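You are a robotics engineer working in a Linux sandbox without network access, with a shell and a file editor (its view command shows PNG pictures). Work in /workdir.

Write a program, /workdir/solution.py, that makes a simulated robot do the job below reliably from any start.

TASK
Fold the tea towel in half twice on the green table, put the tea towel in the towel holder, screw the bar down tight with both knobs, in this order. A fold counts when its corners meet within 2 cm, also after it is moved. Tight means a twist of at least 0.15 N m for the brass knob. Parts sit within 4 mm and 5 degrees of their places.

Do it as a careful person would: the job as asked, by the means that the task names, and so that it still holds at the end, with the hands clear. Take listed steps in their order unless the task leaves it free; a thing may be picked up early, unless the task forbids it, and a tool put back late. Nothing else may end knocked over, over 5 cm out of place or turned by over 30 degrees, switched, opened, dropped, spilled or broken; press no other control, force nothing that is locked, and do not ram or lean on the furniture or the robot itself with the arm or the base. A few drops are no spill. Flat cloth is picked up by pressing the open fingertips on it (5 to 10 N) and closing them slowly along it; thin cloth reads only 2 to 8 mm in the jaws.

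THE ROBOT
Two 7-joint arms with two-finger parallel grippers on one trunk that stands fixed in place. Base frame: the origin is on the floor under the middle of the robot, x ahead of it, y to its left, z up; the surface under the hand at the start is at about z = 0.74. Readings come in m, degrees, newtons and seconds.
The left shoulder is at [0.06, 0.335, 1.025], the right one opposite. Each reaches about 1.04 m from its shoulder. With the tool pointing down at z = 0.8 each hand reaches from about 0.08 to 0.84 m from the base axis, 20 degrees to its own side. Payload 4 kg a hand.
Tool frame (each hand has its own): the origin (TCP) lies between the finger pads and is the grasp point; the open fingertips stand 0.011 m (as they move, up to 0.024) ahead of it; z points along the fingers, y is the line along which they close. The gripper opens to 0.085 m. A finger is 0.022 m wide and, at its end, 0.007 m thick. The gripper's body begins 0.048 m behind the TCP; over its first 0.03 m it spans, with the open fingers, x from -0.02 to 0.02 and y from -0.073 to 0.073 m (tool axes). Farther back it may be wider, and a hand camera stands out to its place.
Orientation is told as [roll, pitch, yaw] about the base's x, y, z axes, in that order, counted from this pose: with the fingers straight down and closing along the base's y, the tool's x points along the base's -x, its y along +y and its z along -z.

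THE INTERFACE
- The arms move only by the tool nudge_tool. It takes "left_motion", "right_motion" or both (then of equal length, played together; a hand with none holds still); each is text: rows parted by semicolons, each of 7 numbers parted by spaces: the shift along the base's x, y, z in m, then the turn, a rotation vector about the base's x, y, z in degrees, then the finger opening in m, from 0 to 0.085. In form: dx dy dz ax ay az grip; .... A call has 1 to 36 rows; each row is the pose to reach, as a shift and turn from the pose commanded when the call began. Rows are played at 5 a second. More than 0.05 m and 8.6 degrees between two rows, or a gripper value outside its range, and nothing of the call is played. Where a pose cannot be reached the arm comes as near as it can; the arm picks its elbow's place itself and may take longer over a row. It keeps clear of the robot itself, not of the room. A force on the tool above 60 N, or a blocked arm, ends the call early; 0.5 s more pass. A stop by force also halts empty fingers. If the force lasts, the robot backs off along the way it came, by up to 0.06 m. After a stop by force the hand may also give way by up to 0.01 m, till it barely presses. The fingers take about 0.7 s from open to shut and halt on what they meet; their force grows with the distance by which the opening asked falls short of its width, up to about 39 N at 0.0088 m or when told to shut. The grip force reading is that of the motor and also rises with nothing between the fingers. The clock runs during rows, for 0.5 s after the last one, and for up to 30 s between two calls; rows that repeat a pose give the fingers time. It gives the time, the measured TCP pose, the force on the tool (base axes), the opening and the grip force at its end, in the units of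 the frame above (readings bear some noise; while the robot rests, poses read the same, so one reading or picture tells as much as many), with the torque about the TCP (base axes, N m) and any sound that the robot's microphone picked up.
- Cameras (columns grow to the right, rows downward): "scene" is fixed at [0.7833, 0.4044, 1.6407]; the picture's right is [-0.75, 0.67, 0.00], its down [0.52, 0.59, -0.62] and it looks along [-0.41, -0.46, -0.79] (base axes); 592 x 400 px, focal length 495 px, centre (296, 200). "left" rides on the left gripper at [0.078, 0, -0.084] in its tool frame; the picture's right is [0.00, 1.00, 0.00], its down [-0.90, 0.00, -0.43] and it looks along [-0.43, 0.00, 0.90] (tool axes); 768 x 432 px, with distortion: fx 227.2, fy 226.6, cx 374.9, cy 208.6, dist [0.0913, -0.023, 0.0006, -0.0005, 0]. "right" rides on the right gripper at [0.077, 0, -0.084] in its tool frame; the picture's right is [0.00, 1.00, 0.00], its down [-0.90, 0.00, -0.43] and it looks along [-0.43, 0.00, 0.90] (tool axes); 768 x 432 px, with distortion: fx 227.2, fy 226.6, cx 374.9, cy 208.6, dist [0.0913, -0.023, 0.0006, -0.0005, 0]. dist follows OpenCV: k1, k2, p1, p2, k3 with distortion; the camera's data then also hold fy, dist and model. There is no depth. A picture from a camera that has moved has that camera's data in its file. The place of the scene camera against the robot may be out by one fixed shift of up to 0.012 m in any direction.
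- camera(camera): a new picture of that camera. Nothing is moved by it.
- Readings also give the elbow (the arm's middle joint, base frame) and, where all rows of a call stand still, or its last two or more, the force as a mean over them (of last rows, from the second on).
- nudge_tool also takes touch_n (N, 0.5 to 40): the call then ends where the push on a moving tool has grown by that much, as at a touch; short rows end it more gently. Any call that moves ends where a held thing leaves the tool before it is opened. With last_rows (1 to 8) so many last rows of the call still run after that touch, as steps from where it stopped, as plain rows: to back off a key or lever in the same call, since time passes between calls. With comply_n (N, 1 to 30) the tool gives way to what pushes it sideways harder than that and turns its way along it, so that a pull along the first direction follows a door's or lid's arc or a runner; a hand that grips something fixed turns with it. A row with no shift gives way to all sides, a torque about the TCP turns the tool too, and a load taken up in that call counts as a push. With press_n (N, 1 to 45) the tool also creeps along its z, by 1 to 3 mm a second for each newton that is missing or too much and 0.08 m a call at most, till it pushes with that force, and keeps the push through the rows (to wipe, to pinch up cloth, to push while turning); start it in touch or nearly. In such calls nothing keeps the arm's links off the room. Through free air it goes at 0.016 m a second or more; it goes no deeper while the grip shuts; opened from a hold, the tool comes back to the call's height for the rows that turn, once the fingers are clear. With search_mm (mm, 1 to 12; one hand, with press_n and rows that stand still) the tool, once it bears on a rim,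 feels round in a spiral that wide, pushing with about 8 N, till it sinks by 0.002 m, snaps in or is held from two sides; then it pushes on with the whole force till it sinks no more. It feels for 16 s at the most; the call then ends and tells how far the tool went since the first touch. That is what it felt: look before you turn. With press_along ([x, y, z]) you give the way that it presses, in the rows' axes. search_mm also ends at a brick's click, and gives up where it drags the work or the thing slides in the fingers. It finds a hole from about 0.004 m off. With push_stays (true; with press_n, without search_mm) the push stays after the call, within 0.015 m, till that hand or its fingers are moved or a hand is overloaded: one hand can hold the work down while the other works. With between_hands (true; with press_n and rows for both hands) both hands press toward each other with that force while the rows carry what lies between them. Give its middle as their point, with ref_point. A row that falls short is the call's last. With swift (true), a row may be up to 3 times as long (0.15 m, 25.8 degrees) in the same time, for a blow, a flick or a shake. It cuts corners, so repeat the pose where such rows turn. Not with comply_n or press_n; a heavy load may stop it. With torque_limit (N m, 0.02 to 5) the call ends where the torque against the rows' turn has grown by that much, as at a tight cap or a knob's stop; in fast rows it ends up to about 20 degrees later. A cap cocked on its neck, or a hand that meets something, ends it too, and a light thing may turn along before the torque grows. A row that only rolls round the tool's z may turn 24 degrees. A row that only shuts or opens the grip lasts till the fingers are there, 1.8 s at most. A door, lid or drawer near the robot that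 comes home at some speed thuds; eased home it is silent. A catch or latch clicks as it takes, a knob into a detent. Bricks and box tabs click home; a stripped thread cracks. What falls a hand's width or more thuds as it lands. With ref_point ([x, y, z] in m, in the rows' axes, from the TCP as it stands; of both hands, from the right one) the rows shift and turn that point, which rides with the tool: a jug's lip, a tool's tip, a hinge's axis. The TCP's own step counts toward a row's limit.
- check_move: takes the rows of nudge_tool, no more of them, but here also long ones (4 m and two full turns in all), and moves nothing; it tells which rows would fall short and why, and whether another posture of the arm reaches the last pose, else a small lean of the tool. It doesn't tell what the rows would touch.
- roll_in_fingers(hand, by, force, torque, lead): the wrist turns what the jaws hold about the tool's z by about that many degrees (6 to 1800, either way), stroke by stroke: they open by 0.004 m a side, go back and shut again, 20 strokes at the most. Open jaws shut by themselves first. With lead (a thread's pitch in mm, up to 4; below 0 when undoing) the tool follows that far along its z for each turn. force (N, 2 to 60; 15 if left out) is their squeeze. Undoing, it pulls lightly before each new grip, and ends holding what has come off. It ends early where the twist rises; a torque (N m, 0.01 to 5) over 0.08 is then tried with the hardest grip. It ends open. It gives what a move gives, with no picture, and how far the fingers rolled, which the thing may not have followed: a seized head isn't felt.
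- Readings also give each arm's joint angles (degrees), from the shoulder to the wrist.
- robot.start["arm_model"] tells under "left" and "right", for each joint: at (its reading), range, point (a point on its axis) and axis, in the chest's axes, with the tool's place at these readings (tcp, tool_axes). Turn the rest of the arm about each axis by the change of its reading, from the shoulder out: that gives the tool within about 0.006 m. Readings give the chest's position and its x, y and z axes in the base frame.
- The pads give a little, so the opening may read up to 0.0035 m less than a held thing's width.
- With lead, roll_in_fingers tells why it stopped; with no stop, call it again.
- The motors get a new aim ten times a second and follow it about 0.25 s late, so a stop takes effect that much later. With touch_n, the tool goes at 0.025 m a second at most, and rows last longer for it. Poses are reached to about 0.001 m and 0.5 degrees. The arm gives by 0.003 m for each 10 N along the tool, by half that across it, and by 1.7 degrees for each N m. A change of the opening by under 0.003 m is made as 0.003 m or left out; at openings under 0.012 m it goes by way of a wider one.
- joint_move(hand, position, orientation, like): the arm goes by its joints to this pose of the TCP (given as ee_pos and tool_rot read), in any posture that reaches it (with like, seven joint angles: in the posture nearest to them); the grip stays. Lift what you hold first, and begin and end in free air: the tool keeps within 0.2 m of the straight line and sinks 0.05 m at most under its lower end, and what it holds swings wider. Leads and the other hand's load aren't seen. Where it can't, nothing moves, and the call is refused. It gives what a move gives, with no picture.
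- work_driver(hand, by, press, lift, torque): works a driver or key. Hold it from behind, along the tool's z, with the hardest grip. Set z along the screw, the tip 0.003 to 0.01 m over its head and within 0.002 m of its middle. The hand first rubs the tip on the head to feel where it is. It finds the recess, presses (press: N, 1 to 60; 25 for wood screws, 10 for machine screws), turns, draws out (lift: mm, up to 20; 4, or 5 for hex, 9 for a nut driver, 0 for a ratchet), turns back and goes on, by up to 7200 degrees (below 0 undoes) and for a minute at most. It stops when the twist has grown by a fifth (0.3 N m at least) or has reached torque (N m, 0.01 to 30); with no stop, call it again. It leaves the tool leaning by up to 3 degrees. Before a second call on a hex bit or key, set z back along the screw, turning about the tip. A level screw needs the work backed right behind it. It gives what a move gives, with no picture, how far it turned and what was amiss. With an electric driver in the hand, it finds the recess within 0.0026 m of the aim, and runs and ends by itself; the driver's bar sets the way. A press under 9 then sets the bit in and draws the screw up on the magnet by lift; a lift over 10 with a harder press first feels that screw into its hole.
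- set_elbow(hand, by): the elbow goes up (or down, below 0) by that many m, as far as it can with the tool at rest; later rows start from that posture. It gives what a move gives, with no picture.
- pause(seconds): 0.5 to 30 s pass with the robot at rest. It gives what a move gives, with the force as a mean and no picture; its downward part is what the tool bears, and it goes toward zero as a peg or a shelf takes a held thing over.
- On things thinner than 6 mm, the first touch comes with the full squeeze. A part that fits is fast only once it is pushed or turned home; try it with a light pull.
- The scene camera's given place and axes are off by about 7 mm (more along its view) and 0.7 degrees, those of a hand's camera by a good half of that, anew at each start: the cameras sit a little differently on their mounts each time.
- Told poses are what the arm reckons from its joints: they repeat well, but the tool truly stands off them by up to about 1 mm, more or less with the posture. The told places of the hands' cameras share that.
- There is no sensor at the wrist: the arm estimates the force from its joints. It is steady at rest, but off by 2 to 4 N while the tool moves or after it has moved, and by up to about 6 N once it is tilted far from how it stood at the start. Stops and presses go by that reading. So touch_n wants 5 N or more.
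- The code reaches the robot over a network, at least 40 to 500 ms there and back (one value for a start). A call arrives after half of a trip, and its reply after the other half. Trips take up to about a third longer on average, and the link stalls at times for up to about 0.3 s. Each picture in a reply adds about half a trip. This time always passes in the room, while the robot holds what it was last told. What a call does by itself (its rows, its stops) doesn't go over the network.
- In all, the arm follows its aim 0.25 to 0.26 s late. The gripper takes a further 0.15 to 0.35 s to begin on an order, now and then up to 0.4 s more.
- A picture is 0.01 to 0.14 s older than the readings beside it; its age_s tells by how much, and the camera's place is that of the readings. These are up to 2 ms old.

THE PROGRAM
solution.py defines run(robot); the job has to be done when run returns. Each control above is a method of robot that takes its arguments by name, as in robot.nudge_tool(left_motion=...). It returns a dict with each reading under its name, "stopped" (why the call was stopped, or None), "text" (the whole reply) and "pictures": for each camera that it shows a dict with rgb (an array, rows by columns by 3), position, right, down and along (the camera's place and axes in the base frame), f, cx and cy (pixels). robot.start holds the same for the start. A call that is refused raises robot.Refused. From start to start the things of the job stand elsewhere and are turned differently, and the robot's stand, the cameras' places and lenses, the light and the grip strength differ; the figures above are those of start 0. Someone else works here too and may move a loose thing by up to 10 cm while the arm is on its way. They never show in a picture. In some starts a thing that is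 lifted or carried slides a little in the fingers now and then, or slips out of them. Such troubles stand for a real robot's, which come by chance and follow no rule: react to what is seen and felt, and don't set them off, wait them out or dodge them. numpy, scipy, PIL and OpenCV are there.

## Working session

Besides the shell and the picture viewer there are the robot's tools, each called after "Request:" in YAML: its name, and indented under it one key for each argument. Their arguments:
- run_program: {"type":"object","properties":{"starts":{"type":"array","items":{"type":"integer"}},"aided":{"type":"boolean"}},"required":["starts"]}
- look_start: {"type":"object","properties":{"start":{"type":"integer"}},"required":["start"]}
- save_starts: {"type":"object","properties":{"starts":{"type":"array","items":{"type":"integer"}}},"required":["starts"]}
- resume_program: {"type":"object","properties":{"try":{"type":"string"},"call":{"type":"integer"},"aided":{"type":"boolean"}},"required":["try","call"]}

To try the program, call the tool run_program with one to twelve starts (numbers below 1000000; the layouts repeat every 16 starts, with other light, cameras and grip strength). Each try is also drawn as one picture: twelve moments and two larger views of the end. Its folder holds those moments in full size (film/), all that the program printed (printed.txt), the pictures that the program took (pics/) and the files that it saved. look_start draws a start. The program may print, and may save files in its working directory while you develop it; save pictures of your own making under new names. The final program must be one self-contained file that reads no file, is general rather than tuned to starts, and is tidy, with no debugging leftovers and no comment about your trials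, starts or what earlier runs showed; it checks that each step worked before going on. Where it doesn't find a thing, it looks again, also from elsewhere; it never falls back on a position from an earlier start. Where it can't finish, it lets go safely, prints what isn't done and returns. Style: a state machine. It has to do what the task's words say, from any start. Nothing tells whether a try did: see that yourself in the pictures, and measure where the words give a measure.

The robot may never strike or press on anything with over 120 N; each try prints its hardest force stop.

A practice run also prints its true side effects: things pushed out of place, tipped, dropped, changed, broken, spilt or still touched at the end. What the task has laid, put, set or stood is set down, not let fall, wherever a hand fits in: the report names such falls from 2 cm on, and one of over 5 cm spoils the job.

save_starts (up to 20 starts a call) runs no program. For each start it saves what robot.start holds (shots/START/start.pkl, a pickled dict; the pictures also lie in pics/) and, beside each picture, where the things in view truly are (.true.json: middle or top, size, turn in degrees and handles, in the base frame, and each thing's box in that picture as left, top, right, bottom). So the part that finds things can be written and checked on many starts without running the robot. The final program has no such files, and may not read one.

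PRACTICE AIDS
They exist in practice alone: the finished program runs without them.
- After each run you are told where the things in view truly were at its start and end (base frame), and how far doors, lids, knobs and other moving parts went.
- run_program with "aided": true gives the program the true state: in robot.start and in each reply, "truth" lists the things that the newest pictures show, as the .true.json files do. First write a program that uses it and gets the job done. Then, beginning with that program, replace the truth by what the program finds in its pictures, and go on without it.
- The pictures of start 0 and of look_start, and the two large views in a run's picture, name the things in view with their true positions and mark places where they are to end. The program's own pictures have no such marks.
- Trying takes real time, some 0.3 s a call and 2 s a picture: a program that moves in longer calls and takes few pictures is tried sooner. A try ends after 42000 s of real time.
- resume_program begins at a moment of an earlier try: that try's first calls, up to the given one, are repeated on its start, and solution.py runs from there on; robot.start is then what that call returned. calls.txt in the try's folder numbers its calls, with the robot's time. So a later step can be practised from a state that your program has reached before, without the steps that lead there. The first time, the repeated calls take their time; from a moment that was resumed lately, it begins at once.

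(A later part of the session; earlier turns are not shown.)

```bash
cd /workdir; cat src/a_head.py src/b_vis.py
```

```text
"""Fold the tea towel twice, put it in the holder and screw the bar down with both knobs."""
import cv2
import numpy as np
from scipy import ndimage
from scipy.optimize import least_squares
from scipy.spatial import cKDTree
from scipy.spatial.transform import Rotation
from scipy.stats import theilslopes

LEFT, RIGHT = 'left', 'right'
HANDS = (LEFT, RIGHT)
SIDE = {LEFT: 1, RIGHT: -1}
AHEAD, LEFTWARD, UP = np.eye(3)
TOOL_DOWN = np.diag([-1.0, 1.0, -1.0])
WIDE = 0.085                # full opening of the jaws
TIP = 0.024                 # the shut fingertips stand this far ahead of the TCP
SHOULDER = {hand: np.array([0.06, 0.335 * SIDE[hand], 1.025]) for hand in HANDS}
ARM, HAND = 0.725, 0.31     # from the shoulder to the wrist short of full stretch, and from there to the TCP
TABLE = 0.74

# The make of the parts, in m; heights count from the table.
HOLDER_LENGTH, HOLDER_WIDTH = 0.298, 0.218
TRAY_LENGTH, TRAY_WIDTH = 0.270, 0.206
TRAY_FLOOR, END_WALL, STUD_TOP = 0.008, 0.038, 0.065
STUD_SPAN = 0.284
BAR_LENGTH, BAR_WIDTH, BAR_HEIGHT = 0.306, 0.022, 0.016
KNOB_WIDTH, KNOB_HEIGHT = 0.024, 0.018
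THREAD_LEAD_MM = 1.0


class Trouble(Exception):
    """A step did not go as meant; the job looks again and goes on from what it sees."""


# ---------------------------------------------------------------- geometry

def unit(vector):
    return np.asarray(vector, float) / np.linalg.norm(vector)


def level(point, z=0.0):
    """The point with its height replaced."""
    return np.array([point[0], point[1], z], float)


def distance(a, b):
    """Distance seen from above."""
    return float(np.hypot(a[0] - b[0], a[1] - b[1]))


def left_of(direction):
    return np.cross(UP, direction)


def heading(direction):
    return float(np.degrees(np.arctan2(direction[1], direction[0])))


def turn(axis, degrees):
    return Rotation.from_rotvec(unit(axis) * degrees, degrees=True).as_matrix()


def facing(direction):
    """Fingers down, closing across this direction, with the camera on that side."""
    return turn(UP, 180 + heading(direction)) @ TOOL_DOWN


def lean(rot, toward, degrees):
    """The orientation with the wrist leaning toward a level direction."""
    return turn(left_of(toward), degrees) @ rot


def reach(gap):
    """How far the fingertips stand ahead of the TCP at this opening."""
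    return 0.0571 * np.sqrt(1 - ((gap / 2 - 0.0049) / 0.0571) ** 2) - 0.0329


def shares(count):
    """Equal steps from just after 0 up to 1."""
    return np.arange(1, count + 1) / count


def disc(radius):
    size = 2 * int(round(radius)) + 1
    return cv2.getStructuringElement(cv2.MORPH_ELLIPSE, (size, size))


def morph(mask, operation, radius):
    return cv2.morphologyEx(mask.astype(np.uint8), operation, disc(radius)) > 0


# ---------------------------------------------------------------- pictures

def hand_hulls(pos, rot, gap):
    """Corner points of convex pieces that together cover a hand."""
    def piece(*slices):
        return pos + np.array([[x, y, z] for xs, ys, z in slices for x in xs for y in ys]) @ rot.T

    tip, half = reach(gap), gap / 2
    pieces = [piece(((-0.04, 0.04), (-0.05, 0.05), -0.06), ((-0.05, 0.05), (-0.05, 0.05), -0.3))]
    for s in (-1, 1):
        heel = ((-0.018, 0.018), (s * (half - 0.004), s * (half + 0.024)), tip - 0.04)
        pieces.append(piece(((-0.014, 0.014), (s * (half - 0.003), s * (half + 0.011)), tip + 0.003), heel))
        pieces.append(piece(heel, ((-0.024, 0.024), (s * 0.005, s * 0.075), -0.075)))
    return pieces


class Lens:
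    """What is learnt about a hand camera: the error of its mount, and the table's colour in it."""
    SPREAD = np.array([0.003, 0.003, 0.007, 0.005, 0.005, 0.005])

    def __init__(self):
        self.error = np.zeros(6)        # shift and turn
        self.table = None


class View:
    """A picture as redness, blueness and lightness, each counted from the table's."""

    def __init__(self, picture, lens, hulls):
        self.lens, self.hulls = lens, hulls
        self.told_place = np.array(picture['position'], float)
        self.told_axes = Rotation.from_matrix([picture['right'], picture['down'], picture['along']]).as_matrix()
        self.matrix = np.array([[picture['f'], 0, picture['cx']], [0, picture['fy'], picture['cy']], [0, 0, 1]])
        self.dist = np.array(picture['dist'], float)
        logs = np.log(cv2.GaussianBlur(picture['rgb'].astype(np.float32), (0, 0), 0.6) + 4)
        colour = np.dstack([logs[..., 0] - logs[..., 1], logs[..., 2] - logs[..., 1], logs[..., 1]])
        if lens.table is None:
            lit = colour[:len(colour) // 2].reshape(-1, 3)
            lit = lit[lit[:, 2] > np.percentile(lit[:, 2], 80) - 0.7]
            lens.table = np.median(lit[lit[:, 0] < np.percentile(lit[:, 0], 4) + 0.07], axis=0)
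        self.colour = colour - lens.table

    @property
    def place(self):
        return self.told_place + self.lens.error[:3] @ self.told_axes

    @property
    def axes(self):
        return Rotation.from_rotvec(self.lens.error[3:]).as_matrix() @ self.told_axes

    def pixels(self, points):
        """Where points show in the picture; far outside it for those that do not."""
        local = ((points - self.place) @ self.axes.T).astype(np.float32)
        depth = np.maximum(local[..., 2], 1e-3)
        x, y = local[..., 0] / depth, local[..., 1] / depth
        k1, k2, p1, p2, _ = self.dist
        r2 = x * x + y * y
        radial = 1 + r2 * (k1 + r2 * k2)
        u = (x * radial + 2 * p1 * x * y + p2 * (r2 + 2 * x * x)) * self.matrix[0, 0] + self.matrix[0, 2]
        v = (y * radial + 2 * p2 * x * y + p1 * (r2 + 2 * y * y)) * self.matrix[1, 1] + self.matrix[1, 2]
        return np.where(r2 < 2.6, u, -100).astype(np.float32), v.astype(np.float32)

    def undistorted(self, pixels):
        return cv2.undistortPoints(np.reshape(pixels, (-1, 1, 2)), self.matrix, self.dist).reshape(-1, 2)

    def on_plane(self, undistorted, z):
        """Where these rays meet a level plane."""
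        rays = np.column_stack([undistorted, np.ones(len(undistorted))]) @ self.axes
        return self.place + rays * ((z - self.place[2]) / rays[:, 2:])

    def red_checks(self):
        """Rays through the middles of the towel's whole dark red checks."""
        red, blue, light = np.moveaxis(self.colour, 2, 0)
        dark_red = (red > 0.52) & (blue > -0.45 * red) & (light + red > -0.9)
        cloth = dark_red | ((red > 0.07) & (blue > -0.1) & (light > -0.7))
        labels, _ = ndimage.label(dark_red)
        found = []
        for number, (rows, columns) in enumerate(ndimage.find_objects(labels), 1):
            box = np.s_[rows.start - 3:rows.stop + 3, columns.start - 3:columns.stop + 3]
            blob = labels[box] == number
            whole = blob.shape == (rows.stop - rows.start + 6, columns.stop - columns.start + 6)
            if whole and 12 <= blob.sum() <= 900 and cloth[box].mean() > 0.97:
                depth = 1 - np.exp(-red[box])
                weight = np.clip(depth - (0.3 + np.percentile(depth[blob], 80)) / 2 + 0.06, 0, 0.12)
                row, column = ndimage.center_of_mass(weight)
                found.append([columns.start - 3 + column, rows.start - 3 + row])
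        return self.undistorted(np.array(found)) if found else np.zeros((0, 2))


def calibrate(views):
    """Fit the error of a camera's mount so that all its views put the red checks in the same places.

    Returns whether they now agree."""
    rays = [view.red_checks() for view in views]

    def checks(errors):
        views[0].lens.error = errors * Lens.SPREAD
        return [view.on_plane(ray, TABLE + 0.001)[:, :2] for view, ray in zip(views, rays)]

    def misfit(errors, pairs):
        spots = checks(errors)
        return np.concatenate([np.einsum('nij,nj->ni', weight, spots[i][a] - spots[j][b]).ravel()
                               for i, j, a, b, weight in pairs] + [1.5 * errors])

    errors = np.zeros(6)
    for gate, noise in ((0.018, 0.003), (0.007, 0.0008), (0.005, 0.0003)):
        spots, pairs = checks(errors), []
        for i, j in zip(*np.triu_indices(len(views), 1)):
            gaps, nearest = cKDTree(spots[j]).query(spots[i])
            mine = np.flatnonzero(gaps < gate)
            if len(mine) > 3:
                # A wrinkle's height moves a check along the parallax only, so that way counts less.
                slant = [(spots[i][mine] - v.place[:2]) / (v.place[2] - TABLE) for v in (views[i], views[j])]
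                size = np.linalg.norm(slant[0] - slant[1], axis=1, keepdims=True) + 1e-9
                way = (slant[0] - slant[1]) / size
                weight = np.stack([way / np.hypot(noise, 0.0008 * size), way[:, ::-1] * [1, -1] / noise], 1)
                pairs.append((i, j, mine, nearest[mine], weight))
        if len(pairs) < len(views) - 1:
            checks(0 * errors)
            return False
        fit = least_squares(misfit, errors, args=(pairs,), loss='cauchy', max_nfev=12)
        errors = fit.x
    checks(errors)
    return np.percentile(np.abs(fit.fun[1:-len(errors):2]), 70) * noise < 0.0008


class Map:
    """Views laid together on a level plane; rows run along `forward`, columns along `across`."""

    def __init__(self, views, centre, half, forward=AHEAD, across=None, step=0.001):
        self.step = step
        self.frame = np.array([forward, left_of(forward) if across is None else across])
        self.origin = centre - np.asarray(half) @ self.frame
        shape = np.round(2 * np.asarray(half) / step).astype(int) + 1
        grid = self.place(np.moveaxis(np.indices(shape), 0, 2))
        colour = np.zeros((*shape, 3), np.float32)
        slant = np.full(shape, np.inf)
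        for view in views:
            u, v = view.pixels(grid)
            rows, columns = view.colour.shape[:2]
            shown = (u > 1) & (u < columns - 2) & (v > 1) & (v < rows - 2) & ~self.hidden(view, shape)
            own = np.hypot(grid[..., 0] - view.place[0], grid[..., 1] - view.place[1]) + 0.3 * view.place[2]
            better = shown & (own < slant)
            colour[better] = cv2.remap(view.colour, u, v, cv2.INTER_LINEAR)[better]
            slant[better] = own[better]
        self.seen = np.isfinite(slant)
        self.red, self.blue, self.light = np.moveaxis(colour, 2, 0)

    def place(self, cells):
        return self.origin + (np.asarray(cells, float) * self.step) @ self.frame

    def cells(self, points):
        return (points - self.origin) @ self.frame.T / self.step

    def fill(self, mask, points):
        corners = np.clip(self.cells(points)[:, ::-1], -20000, 20000).astype(np.int32)
        cv2.fillConvexPoly(mask, cv2.convexHull(corners), 1)

    def hidden(self, view, shape):
        """The part of the plane that the hands hide from this view."""
        mask, eye = np.zeros(shape, np.uint8), view.place
        for hull in view.hulls:
            drop = np.maximum(eye[2] - hull[:, 2:], 0.01)
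            self.fill(mask, eye + (hull - eye) * (eye[2] - self.origin[2]) / drop)
        return mask > 0

    def morph(self, mask, operation, radius):
        return morph(mask, operation, radius / self.step)

    def within(self, mask, radius):
        return cv2.distanceTransform((~mask).astype(np.uint8), cv2.DIST_L2, 5) * self.step < radius

    def mean_near(self, values, mask, radius):
        """The values' mean over the masked cells around each cell."""
        size = (2 * int(radius / self.step) + 1,) * 2
        weight = cv2.blur(mask.astype(np.float32), size)
        return cv2.blur(np.where(mask, values, 0).astype(np.float32), size) / np.maximum(weight, 1e-6)

    def green(self):
        return self.seen & (self.red < 0.08) & (self.blue > -0.3) & (self.light > -1.6)

    def light_wood(self):
        return self.seen & (self.red > 0.18) & (self.blue < -0.14) & (self.blue > -0.95)

    def brass(self):
        return self.seen & (self.red > 0.15) & (self.blue < -0.62) & (self.light > -1.6)

    def whites(self):
        """The towel's white squares: pale patches near dark red checks."""
        dark_red = self.seen & (self.red > 0.55) & (self.blue > -0.3 * self.red) & (self.light + self.red > -1.0)
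        pale = self.seen & (self.red > 0.08) & (self.red < 0.26) & (self.blue > -0.11) & (self.light > -0.75)
        return self.morph(pale, cv2.MORPH_OPEN, 0.003) & self.within(self.morph(dark_red, cv2.MORPH_OPEN, 0.002), 0.045)

    def brownness(self, white):
        """How much yellower and darker each cell is than towel cloth of its redness would be."""
        tint = self.blue - self.mean_near(self.blue, white, 0.03)
        shade = self.light + self.red - self.mean_near(self.light + self.red, white, 0.03) + 0.45 * (self.red - 0.15)
        return -tint - 0.15 * np.minimum(shade, 0) - 0.25 * np.maximum(self.red - 0.4, 0)

    def cloth(self, leeway):
        """The towel: its white squares and the stripes around them."""
        white = self.whites()
        core = self.morph(white, cv2.MORPH_CLOSE, 0.012)
        striped = self.seen & self.within(core, 0.026) & (self.red > 0.08) & (self.brownness(white) < leeway)
        mask = self.morph(core | striped, cv2.MORPH_CLOSE, 0.002)
        return ndimage.binary_fill_holes(self.morph(mask, cv2.MORPH_OPEN, 0.002))

    def foreign(self):
        """What is neither table nor towel."""
        white = self.whites()
        other = ~self.within(white, 0.026) | (self.brownness(white) > 0.09)
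        return self.morph(self.seen & (self.red > 0.22) & other, cv2.MORPH_OPEN, 0.004)


# ---------------------------------------------------------------- the towel

class Outline:
    """The rim of the towel as far as the views show it."""

    def __init__(self, views, centre, half, in_tray=False):
        plan = Map(views, centre, half)
        labels, _ = ndimage.label(plan.cloth(0.19 if in_tray else 0.075))
        sizes = np.bincount(labels.ravel(), minlength=2)[1:]
        if sizes.max() * plan.step ** 2 < 0.004:
            raise Trouble('the towel is not in view')
        self.views, self.plan, self.mask = views, plan, labels == 1 + sizes.argmax()
        rim = self.mask & ~ndimage.binary_erosion(self.mask)
        clear = ndimage.binary_erosion(plan.seen, iterations=4)
        self.points, self.clear = plan.place(np.argwhere(rim)), clear[rim]

    def profile(self, near, outward, start, end):
        """The outermost rim points in strips along an edge, as (along, outward) from a point."""
        along, out = (self.points - near) @ left_of(outward), (self.points - near) @ outward
        found = []
        for low in np.arange(min(start, end), max(start, end), 0.003):
            strip = np.flatnonzero((along >= low) & (along < low + 0.003) & (np.abs(out) < 0.05))
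            if len(strip) and self.clear[strip[out[strip].argmax()]]:
                outer = strip[out[strip] > out[strip].max() - 0.002]
                found.append([along[outer].mean(), out[outer].mean()])
        if len(found) < max(4, abs(end - start) / 0.003 / 3):
            raise Trouble('an edge of the towel is hidden')
        return np.array(found)

    def edge(self, near, outward, start=-0.012, end=0.012):
        """The point of an edge that lies outward or inward of a point, and the edge's outward direction."""
        along, out = self.profile(near, outward, start, end).T
        slope = theilslopes(out, along)[0]
        return near + outward * np.median(out - slope * along), unit(outward - slope * left_of(outward))

    def corner(self, one, other):
        """The corner between the edges that face these two ways."""
        best = (self.points @ (one + other)).argmax()
        if not self.clear[best]:
            raise Trouble('a corner of the towel is hidden')
        rough, normals, offsets = self.points[best], [UP], [self.points[best][2]]
        for outward, beside in ((one, other), (other, one)):
            inward = -np.sign(beside @ left_of(outward))
            point, normal = self.edge(rough, outward, 0.005 * inward, 0.055 * inward)
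            normals.append(normal)
            offsets.append(normal @ point)
        return np.linalg.solve(normals, offsets)

    def forward(self):
        """The direction of those edges that run most nearly away from the robot."""
        angle = cv2.minAreaRect((1000 * self.points[:, :2]).astype(np.float32))[2]
        return turn(UP, (angle + 45) % 90 - 45) @ AHEAD


class Towel:
    """The outer corners of the towel as it lies, flat or folded."""

    def __init__(self, outline):
        self.outline = outline
        forward = outline.forward()
        self.near = {hand: outline.corner(-forward, SIDE[hand] * left_of(forward)) for hand in HANDS}
        self.far = {hand: outline.corner(forward, SIDE[hand] * left_of(forward)) for hand in HANDS}
        along = sum(self.far[hand] - self.near[hand] for hand in HANDS) / 2
        self.forward, self.length = unit(along), np.linalg.norm(along)
        self.left = left_of(self.forward)
        self.width = sum(ends[LEFT] - ends[RIGHT] for ends in (self.near, self.far)) @ self.left / 2
        self.corners = np.array([self.near[RIGHT], self.far[RIGHT], self.far[LEFT], self.near[LEFT]])
        self.centre = self.corners.mean(axis=0)

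    def clearance(self, point):
        """How far a point lies outside the towel."""
        rim = (1000 * self.corners[:, :2]).astype(np.float32)
        return -cv2.pointPolygonTest(rim, (1000 * point[0], 1000 * point[1]), True) / 1000


PATCH = 0.046               # the side of the piece of pattern by which a corner is known


def stripes(views, corner, lengthwise, crosswise, start, end):
    """The redness of the cloth from a corner inward."""
    middle, half = (start + end) / 2, (end - start) / 2
    plan = Map(views, corner + middle * (lengthwise + crosswise), (half, half), lengthwise, crosswise)
    return np.clip(plan.red, 0.12, 0.6)


def top_corner(views, patch, outer, lengthwise, crosswise):
    """Where the top layer's own corner lies, by the pattern seen at that corner of the flat towel."""
    start, peaks = -0.008, []
    for angle in range(-15, 16, 3):
        axes = turn(UP, angle) @ lengthwise, turn(UP, angle) @ crosswise
        score = cv2.matchTemplate(stripes(views, outer, *axes, start, 0.1), patch, cv2.TM_CCOEFF_NORMED)
        for cell in np.argwhere((score == ndimage.maximum_filter(score, 15)) & (score > 0.4)):
            peaks.append((score[tuple(cell)], outer + (start - 0.002 + 0.001 * cell) @ np.array(axes)))
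    if not peaks:
        raise Trouble('the top corner of the towel cannot be made out')
    # The pattern repeats, so of the good matches the outermost is the corner.
    good = [peak for peak in peaks if peak[0] > 0.8 * max(score for score, _ in peaks)]
    outermost = min(good, key=lambda peak: (peak[1] - outer) @ (lengthwise + crosswise))[1]
    return max((peak for peak in good if distance(peak[1], outermost) < 0.015), key=lambda peak: peak[0])[1]
```

```bash
cd /workdir; cat src/c_parts.py src/d_arms.py
```

```text
# ---------------------------------------------------------------- the rigid parts

class Part:
    """Where a long part lies: its middle and the direction of its length."""

    def __init__(self, near_end, far_end):
        self.centre = (near_end + far_end) / 2
        self.forward = unit(level(far_end - near_end))
        self.left = left_of(self.forward)
        self.span = distance(near_end, far_end)

    def at(self, forward=0.0, left=0.0, z=TABLE):
        return level(self.centre + forward * self.forward + left * self.left, z)

    def local(self, point):
        return np.array([self.forward, self.left]) @ (point - self.centre)


def blobs(plan, mask, smallest, largest):
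    """The middles and cells of the mask's roundish pieces whose width lies in a range."""
    labels, _ = ndimage.label(mask)
    for number, box in enumerate(ndimage.find_objects(labels), 1):
        cells = np.argwhere(labels[box] == number) + [box[0].start, box[1].start]
        if smallest < 2 * plan.step * np.sqrt(len(cells) / np.pi) < largest:
            narrow, long = np.linalg.eigvalsh(np.cov(cells.T))
            if long < 4 * narrow:
                yield plan.place(cells.mean(axis=0)), cells


def holes(plan):
    """Black spots of the size of the bar's holes, in brown wood."""
    light = plan.light + plan.red
    around = cv2.morphologyEx(np.where(plan.seen, light, -3), cv2.MORPH_CLOSE, disc(0.006 / plan.step))
    darker = np.where(plan.seen, around - light, 0)
    black = darker > np.maximum(0.35, 0.5 * ndimage.maximum_filter(darker, int(0.008 / plan.step)))
    brown = plan.mean_near(plan.red > 0.2, plan.seen & (darker < 0.2), 0.007)
    return [spot for spot, cells in blobs(plan, black, 0.004, 0.011) if brown[tuple(cells.T)].mean() > 0.75]


def find_bar(views, centre, half, z):
    """The bar, by its two holes and the dark wood between them, or None."""
    plan = Map(views, level(centre, z), half)
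    spots, best = sorted(holes(plan), key=lambda spot: spot[0]), (0.7, None)
    wooden = (plan.red > 0.2) & (plan.blue > -0.62) & (plan.blue < 0.03)
    for i, j in zip(*np.triu_indices(len(spots), 1)):
        if abs(distance(spots[i], spots[j]) - STUD_SPAN) < 0.025:
            line = tuple(np.round(plan.cells(np.linspace(spots[i], spots[j], 60)[4:-4])).astype(int).T)
            share = wooden[line].sum() / max(plan.seen[line].sum(), 20) - abs(distance(spots[i], spots[j]) - STUD_SPAN)
            if share > best[0]:
                best = share, Part(spots[i], spots[j])
    return best[1]


def find_knobs(views, centre, half, base=TABLE):
    """The middles of the brass knobs that stand on a level."""
    plan = Map(views, level(centre, base + KNOB_HEIGHT / 2), half)
    brass = ndimage.binary_fill_holes(plan.morph(plan.brass(), cv2.MORPH_CLOSE, 0.001))
    clear = ndimage.binary_erosion(plan.seen, iterations=2)
    return [spot for spot, cells in blobs(plan, plan.morph(brass, cv2.MORPH_OPEN, 0.005), 0.019, 0.038)
            if clear[tuple(cells.T)].all()]


def find_holder(views, centre, half):
    """The holder, as the oblong of its size with light wood along the rim and table around it, or None."""
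    step, best = 0.002, (0.3, None)
    inside = np.ones((int(HOLDER_LENGTH / step), int(HOLDER_WIDTH / step)), np.uint8)
    depth = ndimage.distance_transform_edt(np.pad(inside, 6))
    rim, ring = (depth > 0) & (depth < 7), depth == 0
    template = (rim / rim.sum() - ring / ring.sum()).astype(np.float32)
    plan = Map(views, level(centre, TABLE + 0.7 * END_WALL), half, step=step)
    contrast = (plan.light_wood().astype(np.float32) - plan.green()) / 2
    middle = (np.array(contrast.shape) - 1) / 2
    for angle in np.arange(-30, 30.1, 1.5):
        warp = cv2.getRotationMatrix2D(tuple(middle[::-1]), -angle, 1)
        turned = cv2.warpAffine(contrast, warp, contrast.shape[::-1])
        _, score, _, corner = cv2.minMaxLoc(cv2.matchTemplate(turned, template, cv2.TM_CCORR))
        if score > best[0]:
            cell = np.array(corner) + (np.array(template.shape[::-1]) - 1) / 2
            spot = plan.place((cv2.invertAffineTransform(warp) @ [*cell, 1])[::-1])
            reach_out = turn(UP, angle) @ AHEAD * STUD_SPAN / 2
            best = score, Part(spot - reach_out, spot + reach_out)
    return best[1]


def holder_has_moved(views, holder):
    """Whether wood shows along one of the strips of table that should lie around the holder."""
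    half = HOLDER_LENGTH / 2 + 0.02, HOLDER_WIDTH / 2 + 0.02
    wood = Map(views, holder.at(z=TABLE + END_WALL), half, holder.forward, step=0.002).light_wood()
    return max(strip.mean() for strip in (wood[:5], wood[-5:], wood[:, :5], wood[:, -5:])) > 0.35


def find_stud(view, near, base):
    """The steel stud that stands on wood near a point, seen from above, or None."""
    plan = Map([view], level(near, (base + TABLE + STUD_TOP) / 2), (0.024, 0.024), step=0.00025)
    wood = plan.seen & (plan.red > 0.24)
    if wood.mean() < 0.1:
        return None
    woodiness = np.clip((plan.red - 0.12) / (np.median(plan.red[wood]) - 0.12), 0, 0.9)
    radius = plan.step * np.hypot(*np.mgrid[-22:23, -22:23])
    spot, ring = radius < 0.0026, (radius > 0.0036) & (radius < 0.0054)
    score = cv2.filter2D(woodiness, -1, ring / ring.sum() - spot / spot.sum())
    score *= plan.mean_near(plan.red, plan.seen, 0.0012) > 0.05
    score *= ndimage.binary_erosion(plan.seen, iterations=22)
    if score.max() < 0.35:
        return None
    labels, _ = ndimage.label(score > 0.7 * score.max())
    return plan.place(ndimage.center_of_mass(labels == labels.flat[score.argmax()]))


# ---------------------------------------------------------------- the arms
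# A pose is (place of the TCP, orientation, opening); a path is a list of poses.

def tip_pose(tip, rot, toward=AHEAD, tilt=0.0, gap=0.0):
    """The pose that has the shut fingertips at a point and the wrist leaning one way."""
    rot = lean(rot, toward, tilt)
    return tip - TIP * rot[:, 2], rot, gap


def eye_pose(point, height, direction=AHEAD):
    """The pose that has the camera straight over a point and the TCP at a height over the table."""
    return level(point - 0.078 * direction, TABLE + height), facing(direction), WIDE


def shifted(pose, shift, gap=None):
    return pose[0] + shift, pose[1], pose[2] if gap is None else gap


def overreach(hand, pose):
    """How far the wrist would be beyond its easy reach, and the level direction back to the shoulder."""
    arm = pose[0] - HAND * pose[1][:, 2] - SHOULDER[hand]
    return max(0.0, np.hypot(*arm[:2]) - np.sqrt(ARM ** 2 - arm[2] ** 2)), -unit(level(arm))


def drawn_in(hand, pose):
    """The pose, shifted toward the shoulder until it is in easy reach."""
    beyond, back = overreach(hand, pose)
    return shifted(pose, beyond * back)


def lean_needed(hand, pose):
    """The lean toward the shoulder, in degrees, that brings the pose into easy reach."""
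    return float(np.degrees(np.arcsin(min(0.6, overreach(hand, pose)[0] / HAND))))


def turn_between(first, second):
    return Rotation.from_matrix(second @ first.T).as_rotvec(degrees=True)


class Arms:
    """Moves the hands and takes pictures with them."""
    CLEAR_HEIGHT = TABLE + 0.11

    def __init__(self, robot):
        self.robot, self.state = robot, robot.start
        self.asked = {hand: min(WIDE, self.gap(hand)) for hand in HANDS}
        self.lenses = {hand: Lens() for hand in HANDS}

    def pos(self, hand):
        return np.array(self.state[hand + '_ee_pos'], float)

    def rot(self, hand):
        return Rotation.from_euler('xyz', self.state[hand + '_tool_rot'], degrees=True).as_matrix() @ TOOL_DOWN

    def gap(self, hand):
        return float(self.state[hand + '_finger_gap'])

    def tip(self, hand):
        return self.pos(hand) + TIP * self.rot(hand)[:, 2]

    def pose(self, hand):
        return self.pos(hand), self.rot(hand), self.asked[hand]

    def holds(self, hand):
        return self.asked[hand] == 0 and self.gap(hand) > 0.0012

    def play(self, paths, step=0.045, angle=8.0, **options):
        """Play paths together, in rows no longer than the step and angle; returns why they were stopped, if so."""
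        rows = {hand: [self.pose(hand)] for hand in paths}
        for index in range(max(map(len, paths.values()))):
            legs = {hand: (rows[hand][-1], path[min(index, len(path) - 1)]) for hand, path in paths.items()}
            count = max(max(np.linalg.norm(b[0] - a[0]) / step, np.linalg.norm(turn_between(a[1], b[1])) / angle, 1)
                        for a, b in legs.values())
            for hand, (a, b) in legs.items():
                rows[hand] += [(a[0] + t * (b[0] - a[0]),
                                Rotation.from_rotvec(t * turn_between(a[1], b[1]), degrees=True).as_matrix() @ a[1],
                                a[2] + t * (b[2] - a[2])) for t in shares(int(np.ceil(count)))]
        for first in range(1, max(map(len, rows.values())), 36):
            motions = {hand + '_motion': self.as_text(hand, rows[hand][first:first + 36]) for hand in paths}
            self.state = self.robot.nudge_tool(**motions, **options)
            self.asked.update({hand: rows[hand][first:first + 36][-1][2] for hand in paths})
            if self.state['stopped']:
                return self.state['stopped']
        return None

    def as_text(self, hand, rows):
        pos, rot = self.pos(hand), self.rot(hand)
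        return '; '.join(' '.join(f'{value:.5f}' for value in (*(p - pos), *turn_between(rot, r), np.clip(g, 0, WIDE)))
                         for p, r, g in rows)

    def follow(self, paths, **options):
        """Play paths that must reach their ends."""
        stopped = self.play(paths, **options)
        if stopped:
            raise Trouble(stopped)
        for hand, path in paths.items():
            if np.linalg.norm(self.pos(hand) - path[-1][0]) > 0.012:
                raise Trouble(f'the {hand} hand fell short of its aim')

    def move(self, poses, **options):
        self.follow({hand: [pose] for hand, pose in poses.items()}, **options)

    def rise(self, hands, height=CLEAR_HEIGHT):
        low = {hand: [drawn_in(hand, shifted(self.pose(hand), UP * (height - self.pos(hand)[2])))]
               for hand in hands if self.pos(hand)[2] < height - 0.006}
        if low:
            self.follow(low, step=0.03)

    def roll(self, rots):
        """Roll the hands about their fingers toward these orientations, the way that unwinds the wrists."""
        paths = {}
        for hand, rot in rots.items():
            pos, now, gap = self.pose(hand)
            unwound = SIDE[hand] * self.state[hand + '_joint angles'][6]
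            to_ahead = (180 - heading(now[:, 0]) - unwound) % 360 - 180 + unwound
            by = to_ahead + heading(rot[:, 0])
            if abs(by) > 50:
                paths[hand] = [(pos, turn(now[:, 2], -by * t) @ now, gap) for t in shares(int(abs(by) / 22) + 1)]
        if paths:
            self.follow(paths, angle=23)

    def travel(self, poses):
        """Go to these poses over the top of everything on the table; a hand that holds a thing keeps it."""
        self.rise([hand for hand, pose in poses.items() if distance(self.pos(hand), pose[0]) > 0.04])
        sideways = self.pos(LEFT)[1] - self.pos(RIGHT)[1]
        if len(poses) == 2 and distance(self.pos(LEFT), self.pos(RIGHT)) < 0.22 and sideways < 0.18:
            self.move({hand: shifted(self.pose(hand), SIDE[hand] * (0.2 - sideways) / 2 * LEFTWARD) for hand in HANDS})
        self.roll({hand: pose[1] for hand, pose in poses.items()})
        paths = {}
        for hand, pose in poses.items():
            pose = shifted(pose, 0, 0.0) if self.holds(hand) else pose
            above = min(self.CLEAR_HEIGHT, self.pos(hand)[2]) - pose[0][2]
            paths[hand] = [drawn_in(hand, shifted(pose, UP * above)), pose] if above > 0.005 else [pose]
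        self.follow(paths)

    def lower(self, poses, force=7):
        """Go gently to these poses; returns whether a hand met something on the way."""
        stopped = self.play({hand: [pose] for hand, pose in poses.items()}, step=0.005, touch_n=force)
        if stopped and 'left the tool' in stopped:
            raise Trouble(stopped)
        return bool(stopped)

    def press(self, hands, force, rows=7, **options):
        return self.play({hand: [self.pose(hand)] * rows for hand in hands}, press_n=force, **options)

    def jaws(self, hand, *gaps):
        return self.play({hand: [shifted(self.pose(hand), 0, gap) for gap in gaps]})

    def screw(self, hand, torque):
        """Turn what is between the jaws until it takes this torque or the strokes run out; returns what is told."""
        self.state = self.robot.roll_in_fingers(hand=hand, by=1800, force=15, torque=torque, lead=THREAD_LEAD_MM)
        self.asked[hand] = self.gap(hand)
        return self.state['text']

    def view(self, hand, picture):
        hulls = [hull for h in HANDS for hull in hand_hulls(self.pos(h), self.rot(h), self.gap(h))]
        return View(picture, self.lenses[hand], hulls)

    def look(self, *hands):
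        """Pictures from these hands, taken again until the hand is at rest."""
        views = []
        for hand in hands:
            for _ in range(4):
                before = self.pos(hand), self.rot(hand)
                self.state = self.robot.camera(camera=hand)
                if (np.linalg.norm(self.pos(hand) - before[0]) < 0.0006
                        and np.linalg.norm(turn_between(before[1], self.rot(hand))) < 0.25):
                    break
            views.append(self.view(hand, self.state['pictures'][hand]))
        return views

    def seek(self, what, find, poses):
        """Look from these poses, then from around them, until `find` makes something of the views."""
        views, why = [], f'{what} cannot be found'
        for shift in (0, 0, 0), (0, 0, 0.06), (-0.06, 0, 0.04), (0, 0.06, 0.04), (0.04, -0.05, 0.04):
            try:
                self.travel({hand: drawn_in(hand, shifted(pose, np.array(shift))) for hand, pose in poses.items()})
                views = self.look(*poses) + views
                found = find(views)
                if found is not None:
                    return found
            except Trouble as trouble:
                why = str(trouble)
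        raise Trouble(why)
```

```bash
cd /workdir; cat src/e_cloth.py; sed -n 1,330p src/f_job.py
```

```text
# ---------------------------------------------------------------- handling cloth

class Pinch:
    """A way to take cloth at an edge: the inner fingertip pins it, the outer one sweeps the edge up against it."""

    def __init__(self, thickness, force, most_lean, spare, least_gap):
        self.thickness, self.force, self.most_lean = thickness, force, most_lean
        self.spare, self.least_gap = spare, least_gap

    def pose(self, pin, inward, rot, gap):
        """The pose with the inner fingertip at the pin and the outer one beside the cloth, lower by its thickness."""
        tilt = min(self.most_lean, np.degrees(np.arcsin(min(1, self.thickness / (gap + 0.007)))))
        rot = lean(rot, -inward, tilt)
        outward = -rot[:, 1] * np.sign(rot[:, 1] @ inward)
        return pin + outward * gap / 2 - rot[:, 2] * reach(gap), rot, gap

    def sweep(self, arms, hand, inward, rot, gaps):
        """Poses for these openings that keep the inner fingertip where it is."""
        pos, now = arms.pos(hand), arms.rot(hand)
        start = self.pose(0, inward, rot, gaps[0])
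        poses = [self.pose(0, inward, rot, max(gap, 0.006)) for gap in gaps[1:]]
        return [(pos + p - start[0], r @ start[1].T @ now, g) for p, r, g in poses]

    def take(self, arms, edges, depths, inward, rots, base=TABLE):
        """Pinch the cloth, each hand at a depth inside its point of the edge."""
        starts = {hand: self.pose(level(edge + depths[hand] * inward, base + self.thickness), inward, rots[hand],
                                  depths[hand] + self.spare) for hand, edge in edges.items()}
        arms.move({hand: shifted(pose, 0.025 * UP) for hand, pose in starts.items()}, step=0.03)
        if arms.lower({hand: shifted(pose, 0.003 * UP) for hand, pose in starts.items()}, force=9):
            if any(arms.pos(hand)[2] > pose[0][2] + 0.009 for hand, pose in starts.items()):
                raise Trouble('something lies under the fingers')
        arms.press(edges, self.force)
        gaps = {hand: pose[2] for hand, pose in starts.items()}
        for _ in range(3):
            count = max(2, round(max(gaps.values()) / 0.004))
            paths = {}
            for hand, gap in gaps.items():
                # The jaws answer later than the arm, so their orders run ahead of it.
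                steps = np.arange(2 * count + 4)
                sweep = self.sweep(arms, hand, inward, rots[hand], gap * np.maximum(1 - steps / 2 / count, 0))
                orders = gap * np.maximum(1 - (steps[1:] // 2 + 1) / count, 0)
                paths[hand] = [shifted(pose, 0, order) for pose, order in zip(sweep, orders)]
            stopped = arms.play(paths)
            gaps = {hand: arms.gap(hand) for hand in edges}
            if not stopped:
                break
        if not all(self.least_gap < gap < 0.018 for gap in gaps.values()):
            self.undo(arms, starts, inward, rots)
            raise Trouble('the fingers did not get the cloth')

    def undo(self, arms, starts, inward, rots):
        """Open the way they shut, so that the edge lies down again."""
        paths = {}
        for hand, start in starts.items():
            path = self.sweep(arms, hand, inward, rots[hand], np.linspace(max(arms.gap(hand), 0.008), start[2], 8))
            paths[hand] = [shifted(pose, 0.003 * UP) for pose in path] + [shifted(path[-1], 0.03 * UP)]
        arms.play(paths, step=0.01)


def lay_path(start, end, toward, rot, tilt, count):
    """Bring a held edge forward and down, the wrist leaning ahead more and more."""
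    forward = (end - start) @ toward * toward
    return [tip_pose(start + (end - start - forward) * t + forward * (1 - (1 - t) ** 1.25), rot, toward, tilt * t)
            for t in shares(count)]


def slip_off_path(tip, toward, rot, tilt, gap, sweep, rise):
    """Open a little, slide the lower finger out from under the edge and come upright."""
    def height(opening, angle):
        return UP * opening / 2 * np.sin(np.radians(angle))

    path = [tip_pose(tip + height(g, tilt), rot, toward, tilt, g) for g in (0.012, 0.018, gap, gap)]
    path += [tip_pose(tip + toward * sweep * t + UP * rise * t + height(gap, tilt * (1 - t)),
                      rot, toward, tilt * (1 - t), gap) for t in shares(6)]
    return path + [tip_pose(tip + toward * sweep + UP * z, rot, gap=gap) for z in (0.015, 0.04, 0.07, 0.1)]


def lift_off_path(tip, toward, rot, tilt, gap=0.034):
    """Open with the lower finger at rest, and lift straight up."""
    back = UP * np.sin(np.radians(tilt)) - toward * np.cos(np.radians(tilt))
    path = [tip_pose(tip + back * (g - 0.006) / 2, rot, toward, tilt, g) for g in (0.014, 0.022, gap, gap, gap)]
    opened = tip + back * (gap - 0.006) / 2
    path += [tip_pose(opened + UP * z, rot, toward, tilt, gap) for z in (0.006, 0.012, 0.02, 0.03, 0.045, 0.06)]
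    return path + [tip_pose(tip + UP * 0.11, rot, gap=gap)]



# ---------------------------------------------------------------- the job

ONE_LAYER = Pinch(thickness=0.002, force=8, most_lean=2.5, spare=0.008, least_gap=0.0012)
TWO_LAYERS = Pinch(thickness=0.0028, force=8, most_lean=7, spare=0.008, least_gap=0.0012)
FOUR_LAYERS = Pinch(thickness=0.005, force=10, most_lean=16, spare=0.012, least_gap=0.0012)
FIRST_DEPTH, FIRST_INSET, FIRST_SHIFT = 0.039, 0.036, 0.0
SECOND_DEPTH = {LEFT: 0.040, RIGHT: 0.046}
SECOND_INSET = {LEFT: 0.028, RIGHT: 0.022}
SECOND_OVER = 0.006
STOW_DEPTH, STOW_SHARE = 0.030, 0.32
NEAT, FAIR, MEETING = 0.011, 0.016, 0.02        # between corners
GRASP_HEIGHT = 0.027        # of the TCP over what a bar or knob stands on
BAR_TOP = TABLE + END_WALL + BAR_HEIGHT
TIGHT = 0.25                # N m
WORK_CENTRE, WORK_HALF = np.array([0.6, -0.08, TABLE + 0.001]), (0.32, 0.48)
STEPS = ('fold the towel once', 'fold the towel twice', 'put the towel in the holder', 'lay the bar on',
         'tighten the first knob', 'tighten the second knob')


class Job:
    """The state machine. Each state looks, acts, checks, and returns the state that comes next."""
    MOST_STATES, MOST_TROUBLES = 60, 12

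    def __init__(self, robot):
        self.arms = Arms(robot)
        self.first_views = {hand: [self.arms.view(hand, robot.start['pictures'][hand])] for hand in HANDS}
        self.steps_done, self.flaws = 0, []
        self.flat = None            # the towel as it lay at first
        self.patches = {}           # the pattern at its corners
        self.towel = None           # the towel as last seen
        self.holder = None
        self.knobs_on = []          # the ends of the holder that bear a knob
        self.park = None            # how to put away what the right hand carries

    def run(self):
        after_trouble = {self.clear_way: self.check_towel, self.fold_once: self.check_towel,
                         self.fold_twice: self.check_towel, self.stow: self.check_towel}
        state, troubles = self.survey, 0
        for _ in range(self.MOST_STATES):
            try:
                state = state()
            except (Trouble, self.arms.robot.Refused) as trouble:
                print(f'{state.__name__}: {trouble}')
                self.let_go()
                state, troubles = after_trouble.get(state, state), troubles + 1
            if not state or troubles == self.MOST_TROUBLES:
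                break
        self.let_go()
        self.withdraw()
        undone = [*STEPS[self.steps_done:], *self.flaws]
        print('Not done: ' + '; '.join(undone) if undone else 'The job is done.')

    # ------------------------------------------------------------ states with the towel

    def survey(self):
        """Find the flat towel, calibrate the cameras on its checks and learn the pattern at its corners."""
        arms, views, self.first_views = self.arms, self.first_views, {hand: [] for hand in HANDS}

        def keep(new_views):
            for hand, view in zip(HANDS, new_views):
                views[hand].append(view)
            return Towel(Outline(new_views, WORK_CENTRE, WORK_HALF))

        arms.travel({hand: eye_pose(np.array([0.63, 0.04 + 0.13 * SIDE[hand], 0]), 0.19) for hand in HANDS})
        for hand in HANDS:
            views[hand] += arms.look(hand)
        towel = arms.seek('the towel', keep, self.overview())
        arms.travel({hand: eye_pose(towel.near[hand] + 0.03 * towel.forward + 0.03 * SIDE[hand] * towel.left, 0.11,
                                    SIDE[hand] * towel.left) for hand in HANDS})
        for hand in HANDS:
            views[hand] += arms.look(hand)
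            if not calibrate(views[hand]) and not calibrate(views[hand][1:]):
                raise Trouble(f'the views of the {hand} camera do not agree')
        views = views[LEFT][-3:] + views[RIGHT][-3:]
        self.flat = self.towel = towel = Towel(Outline(views, WORK_CENTRE, WORK_HALF))
        self.patches = {(end, hand): stripes(views, corners[hand], sign * towel.forward, -SIDE[hand] * towel.left,
                                             0.002, 0.002 + PATCH)
                        for end, corners, sign in (('near', towel.near, 1), ('far', towel.far, -1)) for hand in HANDS}
        return self.clear_way

    def check_towel(self):
        """See by its size how often the towel is folded, and whether its corners meet."""
        sizes = np.array([(1, 1), (0.5, 1), (0.5, 0.5)]) * (self.flat.length, self.flat.width)

        def find(views):
            towel = Towel(Outline(views, WORK_CENTRE, WORK_HALF))
            misfits = np.abs(sizes - (towel.length, towel.width)).max(axis=1)
            if misfits.min() > 0.05:
                raise Trouble('the towel lies in disorder')
            return towel, misfits.argmin()

        self.towel, self.steps_done = self.arms.seek('the towel', find, self.overview())
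        if self.steps_done == 1:
            for side in HANDS:
                self.neaten(side, self.patches['near', side], FAIR)
        if self.steps_done == 2:
            self.neaten(LEFT, self.patches['far', RIGHT], FAIR)
        return self.clear_way

    def clear_way(self):
        """Park a bar or a knob that lies on the towel or where the fingers and the cloth have to go."""
        towel, folds = self.towel, self.steps_done
        holder = self.find_holder() if folds == 2 else None

        def in_the_way(point):
            return towel.clearance(point) < (0.002, 0.025, 0.028)[folds] + KNOB_WIDTH / 2

        def in_the_lane(point):
            along, left = holder.local(point)
            return abs(along) < HOLDER_LENGTH / 2 and 0 < left < holder.local(towel.centre)[1]

        knobs = find_knobs(towel.outline.views, WORK_CENTRE, WORK_HALF)
        for knob in knobs:
            if in_the_way(knob) or (holder and in_the_lane(knob)):
                self.find_holder()
                self.take_knob(knob, [other for other in knobs if other is not knob])
                self.park()
                return self.check_towel
        plan = towel.outline.plan
        if any(in_the_way(point) for point in plan.place(np.argwhere(plan.foreign() & (plan.blue > -0.3))[::9])):
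            holder, bar = self.find_holder(), self.find_bar()
            if (holder.local(bar.centre)[1] > HOLDER_WIDTH / 2 + 0.05
                    and any(in_the_way(bar.at(along)) for along in np.linspace(-0.5, 0.5, 30) * STUD_SPAN)):
                self.take_bar(bar)
                self.park()
                return self.check_towel
        return (self.fold_once, self.fold_twice, self.stow)[folds]

    def fold_once(self):
        """Carry the near edge onto the far one."""
        arms, towel, depth = self.arms, self.towel, FIRST_DEPTH
        forward = towel.forward
        outward = {hand: SIDE[hand] * towel.left for hand in HANDS}
        rots = {hand: facing(outward[hand]) for hand in HANDS}
        arms.travel({hand: tip_pose(level(towel.near[hand] + 0.015 * forward - FIRST_INSET * outward[hand], TABLE + 0.05),
                                    rots[hand], gap=depth + ONE_LAYER.spare) for hand in HANDS})
        edges = {}
        for hand in HANDS:
            outline = Outline(arms.look(hand), level(towel.near[hand], TABLE + 0.001), (0.12, 0.12))
            corner = outline.corner(-forward, outward[hand])
            if distance(corner, towel.near[hand]) > 0.012:
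                raise Trouble('the towel has moved')
            edges[hand] = corner - FIRST_INSET * outward[hand]
        ONE_LAYER.take(arms, edges, dict.fromkeys(HANDS, depth), forward, rots)

        # The lift draws the towel toward the robot and away from the loose parts.
        height = towel.length / 2 - depth + 0.02
        rise = [-0.063 * t * t * forward + 0.03 * min(1, 1.5 * t) * towel.left + height * t * UP for t in shares(12)]
        below = self.lift_edge(dict.fromkeys(HANDS, rise), forward, outward, rots, towel.length / 2)
        ends = {hand: level(below[hand] - (depth - 0.007) * forward - FIRST_INSET * outward[hand]
                            + FIRST_SHIFT * towel.left, TABLE + 0.008) for hand in HANDS}
        arms.play({hand: lay_path(arms.tip(hand), ends[hand], forward, rots[hand], 17, 16) for hand in HANDS})
        arms.play({hand: slip_off_path(arms.tip(hand), forward, rots[hand], 17, 0.024, 0.04, 0.004) for hand in HANDS})
        return self.check_towel

    def fold_twice(self):
        """Carry the right edge onto the left one; the left hand takes its far end."""
        arms, towel = self.arms, self.towel
        toward = towel.left
        outward = {LEFT: towel.forward, RIGHT: -towel.forward}
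        rots = dict.fromkeys(HANDS, facing(towel.forward))
        corners = {LEFT: towel.far[RIGHT], RIGHT: towel.near[RIGHT]}
        hover = {hand: tip_pose(level(corners[hand] - SECOND_INSET[hand] * outward[hand] - 0.04 * towel.forward
                                      + 0.015 * toward, TABLE + 0.06), rots[hand], gap=WIDE) for hand in HANDS}
        arms.travel({LEFT: shifted(hover[LEFT], 0.2 * toward + 0.04 * UP), RIGHT: hover[RIGHT]})
        arms.move(hover)
        edges = {}
        for hand in HANDS:
            outline = Outline(arms.look(hand), level(corners[hand], TABLE + 0.002), (0.12, 0.12))
            corner = outline.corner(outward[hand], -toward)
            if distance(corner, corners[hand]) > 0.015:
                raise Trouble('the towel has moved')
            edges[hand] = outline.edge(corner - SECOND_INSET[hand] * outward[hand], -toward)[0]
        TWO_LAYERS.take(arms, edges, SECOND_DEPTH, toward, rots)

        rises = {hand: [(-0.045 * toward + (towel.width / 2 - SECOND_DEPTH[hand] + 0.012) * UP) * t for t in shares(9)]
                 for hand in HANDS}
        below = self.lift_edge(rises, toward, outward, rots, towel.width / 2)
        ends = {hand: level(below[hand] - (SECOND_DEPTH[hand] - SECOND_OVER) * toward
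                            - SECOND_INSET[hand] * outward[hand], TABLE + 0.011) for hand in HANDS}
        # The hands keep their distance, so that the edge is neither stretched nor slack.
        span = (arms.tip(LEFT) - arms.tip(RIGHT)) @ towel.forward
        ends[RIGHT] += ((ends[LEFT] - ends[RIGHT]) @ towel.forward - span) * towel.forward
        arms.play({hand: lay_path(arms.tip(hand), ends[hand], toward, rots[hand], 22, 12) for hand in HANDS})
        arms.play({hand: lift_off_path(arms.tip(hand), toward, rots[hand], 22) for hand in HANDS})
        return self.check_towel

    def stow(self):
        """Take the folded towel at its crease and draw it over the holder's side wall into the tray."""
        arms, towel, holder = self.arms, self.towel, self.holder
        crease = towel.near[RIGHT] + STOW_SHARE * (towel.far[RIGHT] - towel.near[RIGHT])
        in_tray = holder.local(crease)[1] < TRAY_WIDTH / 2
        base, rot = TABLE + TRAY_FLOOR * in_tray, facing(towel.forward)
        arms.travel({LEFT: eye_pose(level(crease) + 0.02 * AHEAD + 0.24 * LEFTWARD, 0.24),
                     RIGHT: tip_pose(level(crease - 0.04 * towel.forward, base + 0.065), rot, gap=WIDE)})
        outline = Outline(arms.look(RIGHT), level(crease, base + 0.003), (0.12, 0.12), in_tray)
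        edge = outline.edge(crease, -towel.left, -0.025, 0.025)[0]
        if distance(edge, crease) > 0.02:
            raise Trouble('the towel has moved')
        FOUR_LAYERS.take(arms, {RIGHT: edge}, {RIGHT: STOW_DEPTH}, towel.left, {RIGHT: rot}, base)

        start = arms.tip(RIGHT)
        along = holder.local(start)[0] - holder.local(towel.centre)[0]
        left, yaw = holder.local(start)[1] - 0.05 * (not in_tray), -7.0

        def carry(left, height, tilt):
            forward = turn(UP, yaw) @ holder.forward
            return tip_pose(holder.at(along, left, TABLE + height), facing(forward), -left_of(forward), tilt)

        def trailing_edge(height):
            """Where the edge that trails behind the fingers lies on the holder's axes, and how far askew."""
            def find(views):
                outline = Outline(views, level(expected, TABLE + height), (0.2, 0.12))
                forward = outline.forward()
                return Part(*[outline.corner(end * forward, left_of(forward)) for end in (-1, 1)])

            expected = holder.at(0, holder.local(arms.tip(RIGHT))[1] + towel.width - STOW_DEPTH)
            found = arms.seek('the edge of the towel', find,
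                              {LEFT: eye_pose(expected + 0.05 * AHEAD + 0.07 * LEFTWARD, 0.24)})
            return holder.local(found.centre), heading(found.forward) - heading(holder.forward)

        lifted = holder.at(along, left, start[2] + 0.055)
        arms.follow({RIGHT: [tip_pose(start + (lifted - start) * t, rot, -towel.left, 16 + 14 * t) for t in shares(8)]})
        arms.move({RIGHT: carry(min(left, TRAY_WIDTH / 2), 0.06, 30)}, step=0.015)
        middle, askew = trailing_edge(0.012)
        yaw = np.clip(yaw - askew, -22, 10)
        along += np.clip(-middle[0] - 0.002 * askew, -0.02, 0.02)
        now = holder.local(arms.tip(RIGHT))[1]
        left = min(now, max(-0.065, now + 0.078 - middle[1]) + 0.03)
        arms.move({RIGHT: carry(max(left, min(0.035, now)), 0.055, 30)}, step=0.012)
        arms.move({RIGHT: carry(left, 0.035, 25)}, step=0.01)
        middle, askew = trailing_edge(0.018)
        yaw = np.clip(yaw - askew, -22, 10)
        arms.play({RIGHT: [carry(max(-0.085, left + min(0, 0.073 - middle[1])), 0.026, 25)]}, step=0.008)
        forward = turn(UP, yaw) @ holder.forward
        arms.play({RIGHT: slip_off_path(arms.tip(RIGHT), -left_of(forward), facing(forward), 25, 0.02, 0.006, 0.008)})
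        return self.check_stowed

    def check_stowed(self):
        """See that the towel lies inside the holder's walls, and stroke back what the move has shifted."""
        arms, holder = self.arms, self.find_holder()

        def find(views):
            return Towel(Outline(views, holder.at(z=TABLE + TRAY_FLOOR + 0.002), (0.22, 0.24), in_tray=True))

        self.towel = arms.seek('the towel', find, {RIGHT: eye_pose(holder.at(0.07), 0.19, holder.forward)})
        if np.max(np.abs([holder.local(corner) for corner in self.towel.corners])
                  - (TRAY_LENGTH / 2, TRAY_WIDTH / 2)) > 0.01:
            return self.stow
        self.steps_done = 3
        if self.neaten(LEFT, self.patches['far', RIGHT], NEAT) > MEETING:
            self.flaws.append('keep the corners of the towel together')
        return self.lay_bar

    # ------------------------------------------------------------ states with the bar and the knobs

    def lay_bar(self):
        """Put the bar over both studs."""
        arms = self.arms
        holder, bar = self.find_holder(), self.find_bar()
        bias = self.take_bar(bar)
        top, seat = TABLE + STUD_TOP + GRASP_HEIGHT, TABLE + END_WALL + GRASP_HEIGHT
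        arms.travel({RIGHT: (holder.at(z=top + 0.018), facing(holder.forward), 0.0)})
        held = self.bar_in_hand(bias)
        if holder_has_moved(arms.look(LEFT, RIGHT), holder):
            raise Trouble('the holder has moved')
        # The hand goes where the bar, as it sits in the fingers, is level over the studs.
        rot = turn(holder.left, held['rise']) @ facing(holder.forward)
        top, seat = top + held['drop'], seat + held['drop']
        arms.move({RIGHT: (holder.at(-held['slide'], 0, top + 0.006), rot, 0.0)})
        arms.lower({RIGHT: (level(arms.pos(RIGHT), seat - 0.008), rot, 0.0)})
        if arms.pos(RIGHT)[2] > seat + 0.004:
            arms.press([RIGHT], 8, search_mm=5)
            arms.lower({RIGHT: (level(arms.pos(RIGHT), seat - 0.008), arms.rot(RIGHT), 0.0)}, force=10)
        if not arms.holds(RIGHT) or arms.pos(RIGHT)[2] > seat + 0.01:
            raise Trouble('the bar did not go over the studs')
        self.release()
        self.steps_done = 4
        return self.set_knob

    def set_knob(self):
        """Set a knob on the next free stud."""
        arms, end = self.arms, 1 if self.knobs_on else -1
        if not self.bar_is_on(self.find_holder()) and not self.knobs_on:
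            self.steps_done = 3
            return self.lay_bar
        self.take_knob(*self.find_loose_knobs())
        arms.travel({RIGHT: eye_pose(self.holder.at(end * STUD_SPAN / 2), 0.115, -LEFTWARD)})
        self.hold_down(-end)
        stud = self.find_end(end, self.holder)
        top = TABLE + STUD_TOP + GRASP_HEIGHT
        above = level(stud, top + 0.006), facing(-LEFTWARD), 0.0
        arms.follow({RIGHT: [shifted(above, 0.012 * UP), above, above]}, step=0.03)
        arms.lower({RIGHT: shifted(above, -0.02 * UP)}, force=5)
        if arms.pos(RIGHT)[2] > top - 0.003:
            arms.press([RIGHT], 8, search_mm=6)
        if not arms.holds(RIGHT) or arms.pos(RIGHT)[2] > top - 0.002:
            raise Trouble('the knob did not go onto the stud')
        self.park = None
        self.knobs_on.append(end)
        return self.tighten_knob

    def tighten_knob(self):
        """Screw the last knob down while the left hand keeps the holder from turning."""
        arms, end = self.arms, self.knobs_on[-1]
        if not arms.holds(RIGHT):
            try:
                knob = self.find_holder().at(end * STUD_SPAN / 2, 0, BAR_TOP + GRASP_HEIGHT + 0.002)
            except Trouble:
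                self.knobs_on.pop()
                return self.set_knob
            self.hold_down(-end)
            arms.travel({RIGHT: (knob + 0.025 * UP, facing(AHEAD), 0.04)})
            arms.lower({RIGHT: (knob, facing(AHEAD), 0.04)})
        for _ in range(6):
            told = arms.screw(RIGHT, TIGHT)
            if 'twist at the wrist rose' in told or 'nothing' in told:
                break
        knob = arms.pos(RIGHT)
        self.release()
        if 'twist at the wrist rose' not in told or self.feel_top(knob) > BAR_TOP + KNOB_HEIGHT + 0.003:
            raise Trouble('the knob is not down tight')
        arms.rise(HANDS)
        self.steps_done = 4 + len(self.knobs_on)
        return self.set_knob if len(self.knobs_on) < 2 else None

    # ------------------------------------------------------------ looking
```

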